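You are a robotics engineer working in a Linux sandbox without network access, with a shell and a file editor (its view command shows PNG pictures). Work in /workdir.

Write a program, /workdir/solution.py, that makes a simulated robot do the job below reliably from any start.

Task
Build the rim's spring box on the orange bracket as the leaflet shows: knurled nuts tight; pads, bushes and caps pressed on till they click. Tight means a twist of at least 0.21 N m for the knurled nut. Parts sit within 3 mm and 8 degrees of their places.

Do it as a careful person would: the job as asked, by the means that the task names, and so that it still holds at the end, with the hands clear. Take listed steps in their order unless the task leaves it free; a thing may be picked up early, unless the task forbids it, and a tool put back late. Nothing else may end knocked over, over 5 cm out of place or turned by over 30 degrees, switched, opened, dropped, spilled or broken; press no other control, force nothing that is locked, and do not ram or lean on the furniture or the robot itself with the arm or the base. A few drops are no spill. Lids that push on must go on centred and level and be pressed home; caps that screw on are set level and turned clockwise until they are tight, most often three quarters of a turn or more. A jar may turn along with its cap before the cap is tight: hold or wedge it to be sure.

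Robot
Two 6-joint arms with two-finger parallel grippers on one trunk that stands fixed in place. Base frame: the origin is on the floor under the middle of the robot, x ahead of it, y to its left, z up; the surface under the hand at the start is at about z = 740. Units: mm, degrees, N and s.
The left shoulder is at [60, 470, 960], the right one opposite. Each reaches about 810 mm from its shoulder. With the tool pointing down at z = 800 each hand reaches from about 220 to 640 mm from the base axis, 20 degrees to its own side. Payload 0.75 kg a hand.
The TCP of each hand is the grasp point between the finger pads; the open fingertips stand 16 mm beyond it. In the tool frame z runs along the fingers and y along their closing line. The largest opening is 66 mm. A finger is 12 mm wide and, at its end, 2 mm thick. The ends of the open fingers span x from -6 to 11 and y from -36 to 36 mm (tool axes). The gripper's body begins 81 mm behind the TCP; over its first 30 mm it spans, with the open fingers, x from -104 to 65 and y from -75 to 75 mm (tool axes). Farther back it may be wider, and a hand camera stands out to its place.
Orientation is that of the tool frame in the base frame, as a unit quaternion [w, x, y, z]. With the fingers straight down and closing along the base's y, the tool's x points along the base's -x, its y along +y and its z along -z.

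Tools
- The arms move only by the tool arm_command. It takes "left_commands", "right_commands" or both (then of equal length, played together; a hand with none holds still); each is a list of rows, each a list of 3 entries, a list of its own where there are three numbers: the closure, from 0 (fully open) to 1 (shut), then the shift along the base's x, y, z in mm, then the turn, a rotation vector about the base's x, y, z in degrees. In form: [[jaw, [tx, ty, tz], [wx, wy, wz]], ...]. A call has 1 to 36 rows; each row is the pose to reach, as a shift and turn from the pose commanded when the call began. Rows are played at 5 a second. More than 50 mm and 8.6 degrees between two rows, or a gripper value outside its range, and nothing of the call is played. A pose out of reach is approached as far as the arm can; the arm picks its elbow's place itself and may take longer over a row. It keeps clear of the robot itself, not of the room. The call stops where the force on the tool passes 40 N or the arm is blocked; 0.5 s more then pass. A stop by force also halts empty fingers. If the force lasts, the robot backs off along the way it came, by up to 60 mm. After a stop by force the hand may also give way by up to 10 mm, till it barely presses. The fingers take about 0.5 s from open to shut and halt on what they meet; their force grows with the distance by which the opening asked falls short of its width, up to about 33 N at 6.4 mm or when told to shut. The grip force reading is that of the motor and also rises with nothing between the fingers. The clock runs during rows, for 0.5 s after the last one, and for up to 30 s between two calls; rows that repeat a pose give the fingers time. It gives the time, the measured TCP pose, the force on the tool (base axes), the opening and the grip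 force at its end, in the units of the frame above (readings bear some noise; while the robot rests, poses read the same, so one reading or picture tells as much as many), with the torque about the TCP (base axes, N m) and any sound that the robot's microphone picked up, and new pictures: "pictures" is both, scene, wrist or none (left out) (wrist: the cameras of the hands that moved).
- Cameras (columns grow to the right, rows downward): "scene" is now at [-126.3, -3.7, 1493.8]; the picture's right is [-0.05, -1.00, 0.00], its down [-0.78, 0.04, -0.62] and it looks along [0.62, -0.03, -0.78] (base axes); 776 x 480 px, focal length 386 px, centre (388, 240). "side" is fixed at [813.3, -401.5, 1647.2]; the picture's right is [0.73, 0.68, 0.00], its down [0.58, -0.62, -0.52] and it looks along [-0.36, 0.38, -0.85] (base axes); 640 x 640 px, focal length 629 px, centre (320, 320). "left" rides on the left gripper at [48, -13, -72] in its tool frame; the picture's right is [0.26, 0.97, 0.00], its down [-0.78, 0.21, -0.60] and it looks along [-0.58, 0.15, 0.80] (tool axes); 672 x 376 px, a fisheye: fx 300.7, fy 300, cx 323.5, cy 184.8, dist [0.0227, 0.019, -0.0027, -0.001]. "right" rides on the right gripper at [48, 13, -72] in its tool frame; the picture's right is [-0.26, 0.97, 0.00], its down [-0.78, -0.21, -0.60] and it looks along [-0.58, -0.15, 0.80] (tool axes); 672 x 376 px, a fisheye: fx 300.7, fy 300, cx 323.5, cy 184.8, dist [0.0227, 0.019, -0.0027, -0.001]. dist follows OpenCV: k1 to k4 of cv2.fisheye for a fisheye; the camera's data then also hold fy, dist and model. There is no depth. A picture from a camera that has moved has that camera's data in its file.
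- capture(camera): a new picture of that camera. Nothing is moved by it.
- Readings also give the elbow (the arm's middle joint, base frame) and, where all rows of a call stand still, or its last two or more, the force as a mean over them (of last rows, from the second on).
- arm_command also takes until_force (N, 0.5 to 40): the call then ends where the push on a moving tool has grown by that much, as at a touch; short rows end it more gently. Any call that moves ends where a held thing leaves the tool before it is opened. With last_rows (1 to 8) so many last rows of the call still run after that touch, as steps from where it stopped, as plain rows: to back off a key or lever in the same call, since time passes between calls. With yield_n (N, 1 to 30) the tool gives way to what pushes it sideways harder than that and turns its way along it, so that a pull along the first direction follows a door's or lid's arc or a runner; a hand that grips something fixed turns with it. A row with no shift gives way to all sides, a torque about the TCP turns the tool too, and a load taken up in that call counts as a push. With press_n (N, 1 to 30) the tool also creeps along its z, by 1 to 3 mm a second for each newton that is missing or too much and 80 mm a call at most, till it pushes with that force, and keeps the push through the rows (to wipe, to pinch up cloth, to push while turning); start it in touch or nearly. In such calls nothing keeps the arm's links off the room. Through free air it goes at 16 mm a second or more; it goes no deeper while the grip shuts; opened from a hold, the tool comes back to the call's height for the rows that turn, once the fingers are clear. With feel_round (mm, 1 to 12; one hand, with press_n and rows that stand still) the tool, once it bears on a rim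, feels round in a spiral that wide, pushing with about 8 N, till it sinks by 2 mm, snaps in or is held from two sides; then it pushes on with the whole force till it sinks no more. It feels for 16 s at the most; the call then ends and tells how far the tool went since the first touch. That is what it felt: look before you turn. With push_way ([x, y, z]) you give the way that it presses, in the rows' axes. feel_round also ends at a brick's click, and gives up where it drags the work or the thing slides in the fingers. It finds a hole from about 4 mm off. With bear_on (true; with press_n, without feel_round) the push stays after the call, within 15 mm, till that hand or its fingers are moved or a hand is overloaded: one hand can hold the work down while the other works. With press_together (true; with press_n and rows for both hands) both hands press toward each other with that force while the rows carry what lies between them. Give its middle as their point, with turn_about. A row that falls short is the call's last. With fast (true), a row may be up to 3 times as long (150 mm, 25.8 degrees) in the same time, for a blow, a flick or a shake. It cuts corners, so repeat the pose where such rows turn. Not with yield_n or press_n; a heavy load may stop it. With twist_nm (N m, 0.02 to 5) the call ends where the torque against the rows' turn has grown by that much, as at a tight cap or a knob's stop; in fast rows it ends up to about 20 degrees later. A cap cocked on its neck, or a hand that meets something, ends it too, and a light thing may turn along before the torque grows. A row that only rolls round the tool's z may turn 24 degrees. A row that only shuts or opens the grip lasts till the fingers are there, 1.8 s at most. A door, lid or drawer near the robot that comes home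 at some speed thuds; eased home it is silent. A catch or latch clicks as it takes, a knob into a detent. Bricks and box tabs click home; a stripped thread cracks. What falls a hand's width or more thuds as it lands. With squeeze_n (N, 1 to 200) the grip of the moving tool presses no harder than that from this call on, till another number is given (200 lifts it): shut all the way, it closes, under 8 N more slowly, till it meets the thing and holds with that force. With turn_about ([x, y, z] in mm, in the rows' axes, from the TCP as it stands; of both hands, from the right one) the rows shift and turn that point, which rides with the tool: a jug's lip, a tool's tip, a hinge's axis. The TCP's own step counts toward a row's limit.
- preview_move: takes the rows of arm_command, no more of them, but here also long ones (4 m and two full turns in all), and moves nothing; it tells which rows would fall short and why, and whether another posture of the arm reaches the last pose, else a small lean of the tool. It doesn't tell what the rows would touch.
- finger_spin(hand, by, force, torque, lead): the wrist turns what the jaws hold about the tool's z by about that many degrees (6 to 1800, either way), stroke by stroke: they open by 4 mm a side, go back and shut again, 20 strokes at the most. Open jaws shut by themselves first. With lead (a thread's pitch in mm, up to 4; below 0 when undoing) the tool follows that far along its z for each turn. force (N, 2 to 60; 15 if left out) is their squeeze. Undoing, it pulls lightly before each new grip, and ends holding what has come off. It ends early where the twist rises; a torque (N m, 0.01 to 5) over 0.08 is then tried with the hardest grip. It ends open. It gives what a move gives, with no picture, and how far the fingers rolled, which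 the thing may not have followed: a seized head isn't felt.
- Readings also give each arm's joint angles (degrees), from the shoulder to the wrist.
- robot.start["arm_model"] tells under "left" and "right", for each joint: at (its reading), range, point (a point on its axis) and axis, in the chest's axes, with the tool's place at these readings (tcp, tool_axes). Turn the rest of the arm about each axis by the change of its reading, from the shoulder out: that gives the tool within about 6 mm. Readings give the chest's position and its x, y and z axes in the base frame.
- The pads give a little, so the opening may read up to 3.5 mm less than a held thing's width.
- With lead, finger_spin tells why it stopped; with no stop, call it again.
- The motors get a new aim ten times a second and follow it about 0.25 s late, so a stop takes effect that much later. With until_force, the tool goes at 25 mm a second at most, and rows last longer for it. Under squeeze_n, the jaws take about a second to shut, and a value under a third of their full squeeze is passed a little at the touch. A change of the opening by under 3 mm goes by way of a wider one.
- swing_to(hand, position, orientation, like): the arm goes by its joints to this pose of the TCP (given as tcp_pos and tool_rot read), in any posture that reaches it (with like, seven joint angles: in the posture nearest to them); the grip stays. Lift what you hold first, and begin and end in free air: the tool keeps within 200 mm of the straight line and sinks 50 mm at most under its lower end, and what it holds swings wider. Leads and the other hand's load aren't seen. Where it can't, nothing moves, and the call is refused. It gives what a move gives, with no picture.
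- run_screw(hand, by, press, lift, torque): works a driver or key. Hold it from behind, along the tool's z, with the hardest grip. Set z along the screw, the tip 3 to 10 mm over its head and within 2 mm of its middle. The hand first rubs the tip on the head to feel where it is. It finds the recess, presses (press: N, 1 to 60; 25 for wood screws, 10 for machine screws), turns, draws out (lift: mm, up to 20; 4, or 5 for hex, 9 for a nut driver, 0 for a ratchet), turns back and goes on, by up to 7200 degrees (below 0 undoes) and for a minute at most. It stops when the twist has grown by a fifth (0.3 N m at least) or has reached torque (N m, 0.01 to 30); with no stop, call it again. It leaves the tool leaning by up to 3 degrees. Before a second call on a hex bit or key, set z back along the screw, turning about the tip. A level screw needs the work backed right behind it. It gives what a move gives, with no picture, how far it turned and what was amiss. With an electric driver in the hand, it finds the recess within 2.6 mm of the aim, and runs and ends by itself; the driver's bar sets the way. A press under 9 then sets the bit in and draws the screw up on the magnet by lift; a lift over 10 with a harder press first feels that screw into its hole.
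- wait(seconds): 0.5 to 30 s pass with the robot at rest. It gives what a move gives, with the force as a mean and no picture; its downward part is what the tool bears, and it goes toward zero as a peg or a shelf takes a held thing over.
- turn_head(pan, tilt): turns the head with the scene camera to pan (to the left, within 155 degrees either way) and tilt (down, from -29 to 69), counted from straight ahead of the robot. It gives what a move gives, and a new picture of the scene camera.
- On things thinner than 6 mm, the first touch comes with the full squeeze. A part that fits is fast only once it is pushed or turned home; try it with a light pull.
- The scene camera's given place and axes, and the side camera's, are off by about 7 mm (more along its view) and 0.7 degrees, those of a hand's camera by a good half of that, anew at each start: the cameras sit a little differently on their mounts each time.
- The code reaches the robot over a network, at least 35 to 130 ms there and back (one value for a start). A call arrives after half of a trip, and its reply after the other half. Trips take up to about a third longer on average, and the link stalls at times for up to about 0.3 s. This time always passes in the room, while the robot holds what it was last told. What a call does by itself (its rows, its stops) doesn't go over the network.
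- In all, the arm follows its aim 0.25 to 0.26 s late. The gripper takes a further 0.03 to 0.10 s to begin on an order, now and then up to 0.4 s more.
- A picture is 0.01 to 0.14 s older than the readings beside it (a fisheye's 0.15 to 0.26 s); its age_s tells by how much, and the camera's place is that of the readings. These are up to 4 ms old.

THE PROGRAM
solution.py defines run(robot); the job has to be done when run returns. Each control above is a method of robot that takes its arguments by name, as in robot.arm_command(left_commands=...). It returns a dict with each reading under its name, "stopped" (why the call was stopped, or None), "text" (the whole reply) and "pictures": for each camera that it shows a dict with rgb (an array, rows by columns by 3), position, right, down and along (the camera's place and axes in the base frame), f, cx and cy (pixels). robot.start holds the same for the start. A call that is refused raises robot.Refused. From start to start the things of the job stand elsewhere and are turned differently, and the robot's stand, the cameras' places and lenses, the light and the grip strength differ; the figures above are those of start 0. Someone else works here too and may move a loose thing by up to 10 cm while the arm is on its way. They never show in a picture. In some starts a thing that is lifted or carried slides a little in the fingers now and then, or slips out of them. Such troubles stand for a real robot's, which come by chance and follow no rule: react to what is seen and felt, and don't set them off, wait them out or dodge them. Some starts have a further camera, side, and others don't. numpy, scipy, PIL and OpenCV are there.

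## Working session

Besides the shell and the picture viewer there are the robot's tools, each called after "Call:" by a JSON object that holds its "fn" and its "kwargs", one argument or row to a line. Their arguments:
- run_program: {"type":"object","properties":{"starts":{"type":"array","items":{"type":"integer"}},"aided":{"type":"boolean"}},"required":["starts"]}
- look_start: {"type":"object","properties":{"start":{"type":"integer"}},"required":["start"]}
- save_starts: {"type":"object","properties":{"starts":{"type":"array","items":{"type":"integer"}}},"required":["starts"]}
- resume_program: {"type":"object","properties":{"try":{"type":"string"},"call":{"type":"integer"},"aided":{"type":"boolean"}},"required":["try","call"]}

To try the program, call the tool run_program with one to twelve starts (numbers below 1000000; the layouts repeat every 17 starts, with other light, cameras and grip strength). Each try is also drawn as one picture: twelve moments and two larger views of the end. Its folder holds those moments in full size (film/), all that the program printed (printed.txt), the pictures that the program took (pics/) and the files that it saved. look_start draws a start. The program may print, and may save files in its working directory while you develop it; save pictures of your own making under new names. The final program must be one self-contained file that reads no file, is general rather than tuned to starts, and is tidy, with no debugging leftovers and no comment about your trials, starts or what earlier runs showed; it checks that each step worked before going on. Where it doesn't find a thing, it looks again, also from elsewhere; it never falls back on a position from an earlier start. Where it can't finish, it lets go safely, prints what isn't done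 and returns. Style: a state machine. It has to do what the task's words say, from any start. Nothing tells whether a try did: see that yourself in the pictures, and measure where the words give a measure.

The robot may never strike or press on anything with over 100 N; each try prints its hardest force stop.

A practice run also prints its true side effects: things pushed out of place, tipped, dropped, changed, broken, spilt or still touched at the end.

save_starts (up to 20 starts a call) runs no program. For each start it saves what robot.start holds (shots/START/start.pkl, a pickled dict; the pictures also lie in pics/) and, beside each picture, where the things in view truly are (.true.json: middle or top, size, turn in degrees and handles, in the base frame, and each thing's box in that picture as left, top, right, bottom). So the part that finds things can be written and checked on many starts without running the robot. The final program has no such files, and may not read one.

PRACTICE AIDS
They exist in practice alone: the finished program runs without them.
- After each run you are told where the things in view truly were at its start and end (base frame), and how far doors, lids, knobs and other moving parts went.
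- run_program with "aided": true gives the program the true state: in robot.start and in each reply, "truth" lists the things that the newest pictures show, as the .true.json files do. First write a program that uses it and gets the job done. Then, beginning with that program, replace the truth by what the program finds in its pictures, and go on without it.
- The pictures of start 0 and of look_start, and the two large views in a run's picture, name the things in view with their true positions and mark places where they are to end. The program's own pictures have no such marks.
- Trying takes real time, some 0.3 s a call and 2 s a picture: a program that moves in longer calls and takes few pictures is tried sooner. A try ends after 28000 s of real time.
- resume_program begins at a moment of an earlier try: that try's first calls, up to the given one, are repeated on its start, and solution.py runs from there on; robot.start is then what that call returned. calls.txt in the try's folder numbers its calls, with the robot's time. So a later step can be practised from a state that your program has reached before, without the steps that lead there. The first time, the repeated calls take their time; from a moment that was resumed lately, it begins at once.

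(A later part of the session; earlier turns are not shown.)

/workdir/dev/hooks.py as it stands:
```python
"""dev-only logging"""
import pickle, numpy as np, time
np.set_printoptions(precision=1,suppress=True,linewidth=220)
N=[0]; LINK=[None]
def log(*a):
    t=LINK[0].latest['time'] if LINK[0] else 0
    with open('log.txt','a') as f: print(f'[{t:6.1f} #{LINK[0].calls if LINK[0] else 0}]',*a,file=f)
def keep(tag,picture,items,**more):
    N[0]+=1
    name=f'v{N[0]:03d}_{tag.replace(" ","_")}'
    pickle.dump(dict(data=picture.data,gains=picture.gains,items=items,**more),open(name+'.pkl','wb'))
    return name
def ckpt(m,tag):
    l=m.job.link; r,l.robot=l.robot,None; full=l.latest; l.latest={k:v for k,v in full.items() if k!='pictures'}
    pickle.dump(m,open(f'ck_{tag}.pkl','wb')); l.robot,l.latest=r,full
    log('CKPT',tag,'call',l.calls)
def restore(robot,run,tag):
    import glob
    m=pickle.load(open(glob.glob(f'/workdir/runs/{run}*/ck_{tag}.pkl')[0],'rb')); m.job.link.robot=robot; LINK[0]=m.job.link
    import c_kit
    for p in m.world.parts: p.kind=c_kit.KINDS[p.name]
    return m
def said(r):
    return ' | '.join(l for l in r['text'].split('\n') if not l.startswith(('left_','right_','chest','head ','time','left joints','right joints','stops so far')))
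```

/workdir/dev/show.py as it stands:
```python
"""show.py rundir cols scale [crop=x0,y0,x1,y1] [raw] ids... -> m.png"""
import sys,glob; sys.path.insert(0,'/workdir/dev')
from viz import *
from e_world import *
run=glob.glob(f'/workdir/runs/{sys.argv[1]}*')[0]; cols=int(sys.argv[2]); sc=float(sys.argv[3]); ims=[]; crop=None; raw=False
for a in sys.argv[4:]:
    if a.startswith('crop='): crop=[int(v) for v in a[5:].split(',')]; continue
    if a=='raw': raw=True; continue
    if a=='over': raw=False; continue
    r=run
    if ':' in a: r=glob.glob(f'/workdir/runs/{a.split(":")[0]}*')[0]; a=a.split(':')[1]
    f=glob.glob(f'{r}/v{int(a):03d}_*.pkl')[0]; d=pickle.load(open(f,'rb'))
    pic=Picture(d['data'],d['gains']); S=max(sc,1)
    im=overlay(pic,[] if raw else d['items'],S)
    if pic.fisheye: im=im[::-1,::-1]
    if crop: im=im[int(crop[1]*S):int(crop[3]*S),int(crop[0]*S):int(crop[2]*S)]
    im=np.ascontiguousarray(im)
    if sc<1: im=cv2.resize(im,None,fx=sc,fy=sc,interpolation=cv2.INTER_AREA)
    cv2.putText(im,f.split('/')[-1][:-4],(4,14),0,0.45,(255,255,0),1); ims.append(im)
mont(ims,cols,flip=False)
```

View /workdir/m.png

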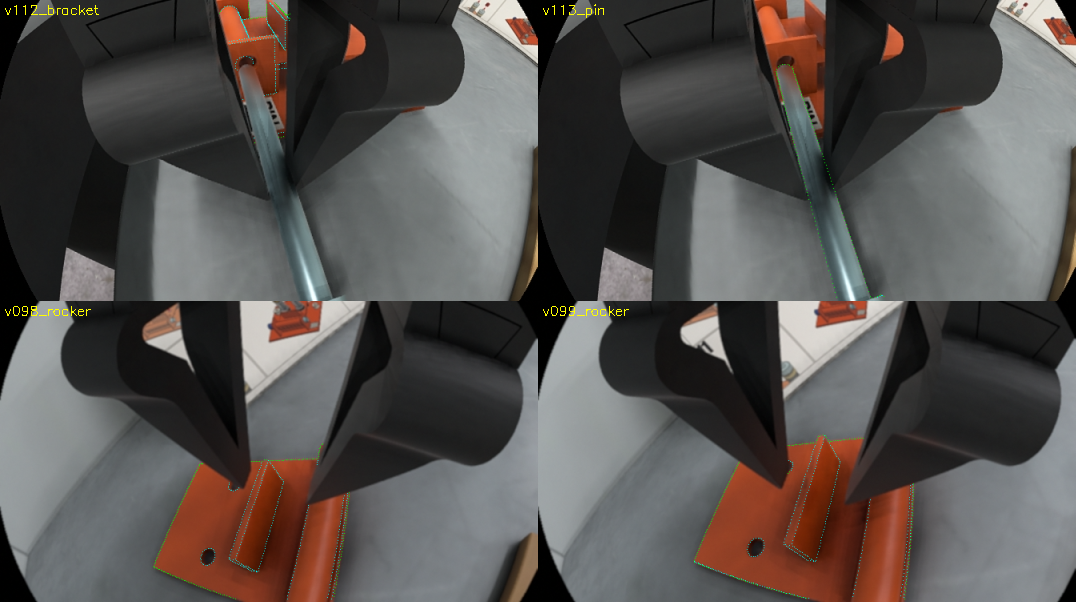

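```bash
cd /workdir; sed -i 's|run=glob.glob(f./workdir/runs/{sys.argv\[1\]}\*.)\[0\]|run=sorted(glob.glob(f"/workdir/runs/{sys.argv[1]}*"))[0]|; s|r=glob.glob(f./workdir/runs/{a.split(":")\[0\]}\*.)\[0\]|r=sorted(glob.glob("/workdir/runs/"+a.split(":")[0]+"*"))[0]|' dev/show.py; sed -i 's|glob.glob(f./workdir/runs/{run}\*/ck_{tag}.pkl.)\[0\]|sorted(glob.glob(f"/workdir/runs/{run}*/ck_{tag}.pkl"),key=len)[0]|' dev/hooks.py; for s in 0 11 7 10; do echo "--- $s"; W=110 ./L 043_start$s "FIT pin$" "survey| part |in hand| off |settle|play|hold|gap" | sed '/CHECK pin/,$d' | sed 's/ share.*//' | cut -d' ' -f2- | tail -n +5; done
```

```text
--- 0
line up 1.3 10.0 [-0.6 0.1 0.6]
sight bracket [0.3 0.1 0. 0.1 -0. -0.]
line up 0.9 9.8 [-0.5 0. 0.5]
sight bracket [0.1 -0.2 0.1 0. 0. 0.1]
line up 0.6 6.2 [0.1 -0. 0.2]
feed -47.5 [0.6 0.4 -47.3] [0.1 -0. 0.1] [-2.3, -4.9, 0.0]
==== FIX pin
feed -31.5 [1. 0.1 -31.4] [0.1 -0. 0.1] [-2.8, -4.0, 0.6]
feed -15.8 [1.5 -0.1 -15.8] [0.1 -0. 0.1] [-2.3, -4.4, 0.9]
feed 0.0 [1.6 -0.1 -0.3] [0.1 -0. 0.1] [-2.9, -5.6, 1.4]
sight bracket [-0.8 -1.9 -0.1 0. 0.4 -0.1]
sight bracket [6.6 -4.3 -2.4 -0.8 -0.6 -0.7]
sight bracket [0.2 -0.6 0.4 -0.1 -0.1 0.]
sight bracket [0.2 -0.7 -0.3 -0.1 -0. -0.1]
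feed -53.2 [1.4 -1.4 -57.1] [-0.1 0.4 0.] [-4.2, -8.1, 6.7]
feed -31.6 [0.3 -0.8 -34.6] [0.2 0.2 -0.1] [-5.1, -8.9, 8.5]
feed -10.0 [0.3 -3. -14.6] [0.5 -0. 0.3] [-4.4, -12.7, 11.3]
sight bracket [2.3 8.3 0.4 -0.3 0.2 -0.1]
feed -12.1 [1.4 -2.2 -16.] [0.7 -0.3 0.2] [-2.7, -10.0, 9.4]
feed -1.0 [1.6 -4.1 -5.5] [0.7 -0.4 0.3] [-3.9, -13.1, 9.5]
sight bracket [4.6 16.6 0.2 0.1 -0.1 -0.9]
pin at [1.6 -0.9 -22.9 -0.2 -0.3 0.4]
--- 11
line up 1.3 10.1 [-0.7 -0.1 -0.]
sight bracket [0. 0.3 0.1 0. -0. 0.1]
line up 0.2 7.6 [0.3 -0.9 0.4]
feed -47.5 [0.8 -1.7 -48.6] [0.2 -0.1 -0.2] [-3.2, -5.9, -0.5]
==== FIX pin
feed -32.4 [0.7 -0.9 -32.4] [0.2 -0.1 -0.2] [-3.6, -5.3, 0.1]
feed -16.2 [0.7 -0.8 -16.8] [0.2 0. -0.2] [-3.2, -5.8, 0.0]
feed 0.0 [1.8 -0.9 0.6] [0. -0.2 -0.2] [-3.2, -7.4, 1.6]
sight bracket [-0.2 -0.1 -0.3 -0.3 0.2 1.4]
sight bracket [4.4 7.7 7.6 1.9 -0.8 -0.6]
sight bracket [1.5 0.9 2. 0.2 -0.3 0.2]
sight bracket [1.3 0. 0.6 0. 0.1 0.3]
feed -53.0 [2. -0.7 -56.7] [0.1 0. 0.2] [-5.2, -10.2, 5.2]
feed -31.5 [1. 0.5 -32.7] [-0.2 -0.1 0.1] [-6.1, -9.6, 8.7]
feed -10.0 [1.1 -1.8 -14.2] [0.2 -0.4 0.1] [-4.5, -12.6, 10.5]
sight bracket [1.1 9.3 -1.4 -0.3 0.4 -0.4]
feed -12.5 [0.8 -2.8 -17.3] [0.2 -0.3 0.1] [-6.7, -13.8, 11.8]
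feed -1.0 [1.4 -5. -5.8] [0.6 -0.5 0.4] [-4.1, -14.1, 10.2]
sight bracket [5.4 16.5 -1.1 -0.5 0.3 -1.1]
pin at [1.3 -1.1 -23.5 -0.5 -1. 0.1]
--- 7
line up 2.0 8.6 [-0.7 -0.3 -0.]
sight bracket [-0.6 -0. 0.2 0. -0. 0.1]
line up 1.0 7.1 [0.4 -0.2 -0.3]
sight bracket [-0.3 -0.4 -0.1 0. -0. -0.1]
line up 0.9 8.4 [0.4 0.4 -0.2]
sight bracket [0. -0.4 0. -0. -0. 0.1]
line up 0.7 8.0 [0.5 0.4 -0.2]
feed -47.5 [0.8 -1.1 -46.6] [-0.1 0.1 -0.2] [-3.3, -4.5, -0.6]
==== FIX pin
feed -31.1 [0.8 -0.3 -30.7] [-0.1 -0. -0.1] [-2.7, -5.2, 0.4]
feed -15.5 [1.3 -0.2 -15.5] [0.1 -0. -0.1] [-2.4, -5.6, 1.5]
feed 0.0 [1.9 -0.2 0.2] [0.2 -0.1 -0.2] [-3.1, -4.3, 1.7]
sight bracket [0.3 0.7 -0.2 0. 0.3 0.]
sight bracket [2.3 -17.4 -14.9 -3.7 1.3 -0.8]
sight bracket [-0.6 0.3 1. 0.1 -0.1 0.1]
sight bracket [-0.3 -0.2 -0.6 -0. -0. -0.1]
feed -60.7 [-2.5 0.8 -63.1] [-0. 0.3 0.1] [3.3, 3.6, -5.0]
feed -43.8 [0.3 -1.3 -48.3] [-0.1 0.6 0.1] [-4.6, -8.3, 7.0]
feed -26.9 [-0.5 -1.2 -30.4] [0.2 0.3 -0.] [-3.6, -9.2, 8.0]
feed -10.0 [-0.4 -3.1 -15.8] [0.4 0.6 0.1] [-4.9, -13.0, 11.4]
sight bracket [3.2 7.6 3.6 0.7 -0.3 -0.4]
feed -12.2 [1.9 -1.9 -17.5] [0. 0.7 0.] [-4.5, -11.6, 9.1]
feed -1.0 [1.7 -3.6 -7.8] [0.8 0.8 0.2] [-4.9, -13.0, 8.9]
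sight bracket [5.1 14. 0.4 0.2 -0. -1.6]
pin at [1.8 -0.9 -23.1 -0.8 1.1 0.3]
--- 10
line up 1.4 8.9 [0. -0.2 0.1]
sight bracket [0.2 -1.2 -0.7 -0. 0.1 -0.2]
line up 0.7 6.5 [-0.8 -0.6 0.4]
feed -47.5 [0.6 -1. -46.4] [0.1 -0.1 -0.3] [-2.9, -4.3, 0.1]
==== FIX pin
feed -31.0 [0.6 -0.1 -28.1] [0.3 -0.2 0.1] [-2.9, -4.0, 0.8]
feed -15.5 [0.9 -1.2 -14.9] [0.2 -0.3 -0.3] [-2.3, -5.1, 0.9]
feed 0.0 [1. -0.7 1.4] [0.4 -0.3 -0.3] [-2.7, -5.2, -0.1]
sight bracket [1.2 1.5 0.9 0. -0.1 0.2]
sight bracket [-1.8 1.1 -0.7 0.4 -0.3 -0.2]
sight bracket [-0.1 0.3 0.1 0. -0.1 0.1]
sight bracket [0.1 -0.1 0.3 0.1 0. 0.1]
feed -60.4 [-3.9 -1. -61.] [-0.1 -0.1 -0.5] [1.0, 0.1, -3.5]
feed -43.6 [0.3 -1.3 -47.3] [0.2 0.5 0.] [-3.9, -8.8, 7.3]
feed -26.8 [-1.4 -1.4 -30.4] [0.1 0.2 -0.2] [-4.8, -9.0, 10.5]
feed -10.0 [-1.8 -1.4 -11.5] [0.1 -0.2 -0.2] [-2.2, -4.7, 7.2]
sight bracket [0.8 -0.2 0.3 -0.1 -0. 0.]
feed -1.0 [-1.3 -0.7 -4.7] [0.2 -0.1 0.3] [-4.7, -13.5, 12.5]
sight bracket [0.4 1.1 0. -0. 0. -0.3]
pin at [-1.2 -0.6 -6.1 -0.1 -0.1 0.3]
```

```bash
cd /workdir; for s in 6 9 10; do W=250 ./L 043_start$s "." "survey| part |in hand| off " | grep -B5 -m1 TROUBLE | sed 's/sag \[[^]]*\]//' | cut -c1-230; echo; done; W=130 ./L 043_start3 "FIX nut" "survey| part |in hand| off |play|sight" | sed '/TROUBLE/q' | grep -v settle | cut -c1-110 | tail -42
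```

```text
270 hold pin cap tool [5.5 -53.9 2.8] [36, None, 34, None, 34, None, 34, None, 35]
271 play 20 cmd [46.7 16.9 113.2 139.8 1.5 -149.8] q [46.3 16. 113.8 95.9 2.6 -106.2]  379 [-2.5, -3.5, 1.6]
272 play 20 cmd [46.5 18.4 112.2 174.5 3.8 29.3] q [46.5 17.7 111.8 176.2 0.5 27.5]  387 [-2.6, -3.3, 0.7]
273 SAID right hand out of reach, approached as far as the arm can: row 15 (row 15: joint 4, 6 at its end (1 is at the shoulder); short by 6.0 mm and 3.0 degrees)
273 play 36 cmd [39.9 56. 61.8 299.3 25.4 80.] q [45.8 18.7 111.5 177.7 4.3 171.9]  389 [-0.1, -0.3, 2.9]
273 TROUBLE the right arm was stopped: out of reach

251 sight bracket [-1.1 0.8 1.1 0.1 0.1 -0.2] share 0.89 163 v122_bracket
252 play 7 cmd [53.9 20.2 132.7 86.4 16.7 -122.9] q [52.5 20.2 132.5 79.2 18.8 -116.6]  297 [2.8, 2.6, -3.3]
252 feed -59.7 [-2.1 -1.5 -64.3] [-0.2 0.5 0.] [2.8, 2.6, -3.3]
253 SAID right hand out of reach, approached as far as the arm can: row 4 (row 4: the arm would meet the robot's body; short by 6.0 mm and 0.0 degrees)
253 play 8 cmd [55.8 23.4 128.9 82.7 16. -117.4] q [52.6 20.5 132.3 78.6 18.7 -115.8]  298 [-2.4, -2.7, 2.9]
253 TROUBLE the right arm was stopped: out of reach

795 true up [0.1 -4.1] [-0.77, 0.02] [0.1 -1.1 2.4 -1.2 -1. 0.3]
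796 roll -91 q [61. 56.4 21.2 -0.7 103.5 38.4] [0.13, -0.03, -0.01] [-5.0, -7.5, -0.9] 44.1
796 hold nut tool [0. 0. 18.] [0]
797 SAID right hand out of reach, approached as far as the arm can: row 4 (row 4: the arm is stretched; short by 2.0 mm and 3.0 degrees)
797 play 26 cmd [26.5 29.4 99.8 -1.6 52.5 -0.9] q [61. 59.4 14.1 -1.3 107.9 62.]  606 [-3.0, -3.1, -0.9]
797 TROUBLE the right arm was stopped: out of reach

620 push 4 9.8 [0.4 0. 6.2] [-0.2 -0.3 -0.2] [3.3, 6.7, 9.8]
621 roll 148 q [61. 46.2 58.2 0.8 73. 149.2] [0.04, 0.03, 0.09] [4.5, 9.5, 5.1] 26.6
625 roll -160 q [61. 46.2 58.6 0.9 72.8 -10.7] [-0.01, 0.0, 0.02] [2.6, 6.0, -1.8] 44.5
626 roll -139 q [61. 46.1 58.4 0.7 73.1 -149.9] [-0.13, 0.03, 0.03] [-0.4, 0.3, -0.7] 44.5
629 nut gap 26.4 [20.7 27.7 87.3]
630 roll 160 q [60.8 46. 59.2 0.6 73. 9.7] [-0.19, 0.04, 0.03] [2.9, 3.0, -0.8] 26.4
631 roll 140 q [60.7 45.9 59.5 0.7 73.4 149.2] [-0.19, -0.1, 0.03] [1.8, 2.0, 2.0] 26.4
634 roll -160 q [60.7 45.8 59.6 0.8 72.8 -10.3] [0.09, -0.01, -0.01] [0.0, 0.5, -1.6] 43.6
635 roll -140 q [60.8 45.8 59.4 0.7 72.8 -150.2] [0.01, 0.01, -0.01] [2.3, 4.7, -1.7] 43.6
637 nut gap 26.7 [19.1 26.8 88.]
638 roll 160 q [60.6 45.7 59.7 0.7 73.3 9.2] [-0.22, -0.05, 0.07] [6.4, 10.9, 0.0] 26.7
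639 roll 140 q [60.5 45.5 60.2 0.7 74.2 149.6] [-0.24, 0.21, 0.01] [1.2, 3.8, 3.8] 26.7
642 roll -160 q [60.7 45.4 59.4 0.7 74.6 -9.6] [0.01, 0.1, -0.04] [-0.5, -1.8, -0.9] 44.6
643 roll -140 q [60.7 45.4 59.5 0.8 73.7 -149.8] [-0.09, -0.03, -0.01] [2.2, 5.5, 0.3] 44.6
647 nut gap 26.4 [20.3 27.1 89.]
648 roll 160 q [60.3 44.8 61.2 1.5 72.6 9.3] [0.11, -0.2, 0.03] [0.9, 1.6, -0.7] 26.4
649 roll 140 q [60.2 44.8 61.3 1.6 73.4 149.5] [0.08, -0.22, 0.08] [-4.6, -5.0, -0.5] 26.4
652 roll -160 q [60.2 44.9 61.1 1.5 73.1 -9.6] [-0.07, 0.11, 0.0] [3.2, 5.0, 0.1] 44.5
653 roll -140 q [60.2 44.7 61.3 1.5 73. -149.7] [-0.03, 0.04, 0.0] [0.4, 1.2, -0.4] 44.5
654 nut gap 26.2 [22.7 28.3 89.7]
655 roll 160 q [60.3 44.8 61.2 1.4 73.4 9.3] [-0.21, -0.09, 0.05] [0.3, -0.2, 0.7] 26.2
656 roll 140 q [60.3 44.9 61.2 1.6 73. 149.6] [0.06, -0.05, 0.01] [-1.0, -2.9, -0.1] 26.2
659 roll -160 q [60.3 44.8 61.1 1.6 73.1 -9.7] [0.09, -0.02, -0.05] [-1.6, -2.8, -1.4] 44.5
660 roll -140 q [60.3 44.8 60.9 1.7 73.4 -149.7] [-0.09, 0.08, -0.04] [0.1, 2.4, -0.5] 44.5
661 nut gap 26.4 [22.6 28.7 90.5]
662 roll 160 q [60.3 44.7 61.3 1.6 73.4 9.5] [-0.29, 0.0, 0.06] [1.4, 4.4, 3.0] 26.4
663 roll 140 q [60.3 44.6 61.5 1.7 72.8 149.3] [-0.15, -0.07, 0.06] [1.0, 2.8, -0.3] 26.4
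666 roll -160 q [60.3 44.6 61. 1.6 73.5 -10.] [-0.03, 0.05, -0.05] [-1.5, -2.7, -0.1] 44.4
667 roll -140 q [60.3 44.7 60.8 1.5 73.4 -149.6] [-0.06, 0.04, -0.01] [-1.3, -2.4, -1.3] 44.4
670 nut gap 26.5 [21.9 27.4 89.5]
671 roll 160 q [60.4 44.9 61.1 1.3 73.3 10.7] [0.04, -0.16, 0.03] [-1.3, -2.6, -0.3] 26.5
672 roll 139 q [60.4 44.9 61.2 1.4 73.2 149.5] [-0.04, 0.01, 0.03] [-0.5, -1.4, -0.3] 26.5
675 roll -160 q [60.3 45. 60.9 1.6 73.4 -10.] [0.07, -0.07, -0.01] [1.4, 1.9, -1.6] 44.4
676 roll -140 q [60.4 44.8 61.3 1.5 72.8 -149.7] [-0.14, 0.07, 0.0] [3.9, 6.0, -0.4] 44.4
677 nut gap 26.3 [21.4 26.4 89.9]
678 roll 160 q [60.3 44.8 61.3 1.4 72.8 9.5] [-0.03, -0.23, 0.08] [2.1, 3.0, 0.2] 26.3
679 SAID stopped in row 11 (right hand): the held thing left the tool; the commanded pose is now the measured 
679 roll 140 q [60.8 44.8 60.9 2. 72.9 149.7] [0.11, -0.04, -0.02] [-3.3, -5.3, -1.1] 0.0
682 roll -160 q [61.5 47. 56.6 3.1 78.8 -9.3] [-0.01, 0.12, -0.23] [-8.2, -9.1, 1.0] 43.7
683 roll -10 q [61.5 47.1 56.4 2.8 79. -19.1] [0.05, 0.05, -0.2] [-10.2, -13.0, 1.1] 43.4
685 nut gap 0.0 [21.9 26.2 87.5]
685 TROUBLE the nut is not on its stud
```

```bash
cd /workdir; W=130 ./L 043_start10 "FIX nut" "survey| part |in hand| off |play|sight|settle" | sed '/CHECK nut/q' | grep -v "roll -1" | cut -c1-100 | awk '/TORQUE/{printf "%s@%s ",$3,$4; next} /roll [0-9] /{next} {print}' | tail -16; for s in 0 1 2 3 4 5 6 7 8 9 10 11; do grep -h " gap " runs/043_start$s/log.txt | grep -v "nut gap\|pinch" | awk '{print $NF}' | sed -n '3p;7p;8p' | tr '\n' ' '; echo -n "| "; done; echo; python3 dev/show.py 043_start3 3 0.8 crop=130,40,580,376 raw $(ls runs/043_start3 | grep "^v" | tail -7 | head -4| cut -c2-4 | tail -3) >/dev/null
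```

```text
718 roll 140 q [61.4 53.4 45.8 -1.8 80.6 149.8] [0.21, -0.16, 0.07] [-2.6, -4.9, 0.1] 26.3
728 nut gap 26.3 [21.8 27.5 89.4]
729 roll 160 q [61. 50.8 50.1 -0.9 76.9 10.6] [-0.16, 0.13, 0.03] [2.0, 2.1, -0.2] 26.3
730 roll 139 q [61.2 54.2 43.5 -1.4 83.2 149.7] [0.08, -0.1, 0.07] [-4.3, -9.2, -2.4] 26.3
738 nut gap 26.3 [22.5 28.4 91.]
739 roll 160 q [61.1 49.8 51.8 -1. 75.6 10.1] [-0.08, -0.01, 0.03] [0.2, -0.4, 4.0] 26.3
740 roll 140 q [61.3 53.3 45.1 -1.5 81.8 150.] [-0.19, 0.17, 0.05] [-0.8, -3.5, -0.3] 26.3
746 nut gap 26.7 [22.8 27.4 83.2]
747 roll 160 q [61.2 51.1 50.9 -1.3 76.1 10.6] [-0.07, 0.27, 0.03] [1.7, 1.8, 3.1] 26.7
748 roll 139 q [61.3 54.6 44.2 -1.6 82. 149.5] [0.19, -0.17, 0.08] [-2.7, -7.1, -0.7] 26.7
759 nut gap 26.4 [22.9 27.5 87.8]
760 SAID stopped in row 9 (right hand): the torque grew by the amount asked; the commanded pose is n
760 roll 160 q [60. 52.1 49.2 -0.4 78.7 -41.] [0.07, 0.0, -0.02] [-3.2, -6.9, 0.4] 20.5
763 roll 21 q [60.3 52. 48.8 -0.7 78.8 -20.1] [-0.03, 0.07, 0.0] [0.5, 1.0, 1.2] 44.0
768 nut gap 26.0 [21.1 26.7 87.5]
0.11@-18.8 0.16@-16.2 0.2@-14.0 0.24@-12.7 0.21@-11.7 0.26@-10.6 0.29@-9.4 0.26@-8.0 0.27@-7.1 0.29@-5.8 0.29@-4.9 0.29@-3.6 0.32@-2.4 0.33@-1.5 783 ==== CHECK nut
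34.0 3.9 32.6 | 4.9 33.4 3.8 | 33.5 33.0 | 23.0 3.9 23.6 | | | 20.3 21.2 21.3 | 33.3 32.7 33.2 | | 33.3 33.3 33.1 | 33.3 3.8 34.0 | 29.0 28.6 29.2 | 
```

View /workdir/m.png

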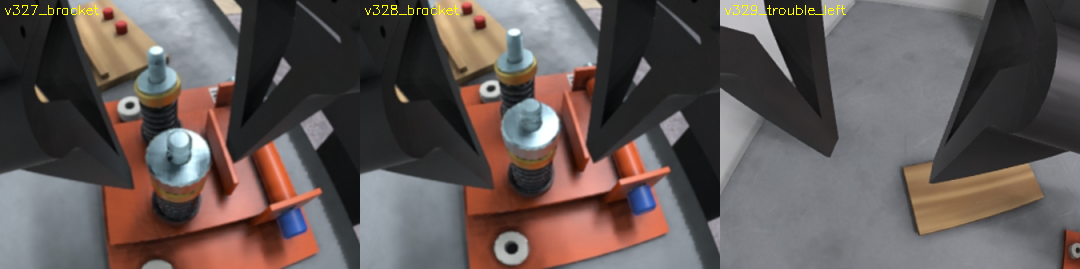

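```bash
cd /workdir; wc -l src/*.py; cat solution.py
```

```text
  239 src/a_geometry.py
  204 src/b_vision.py
  162 src/c_kit.py
  339 src/d_arm.py
  145 src/e_world.py
  117 src/f_plans.py
  312 src/g_job.py
  236 src/h_steps.py
  138 src/i_machine.py
 1892 total
import sys; sys.path.insert(0,'/workdir/src')
from i_machine import *
```

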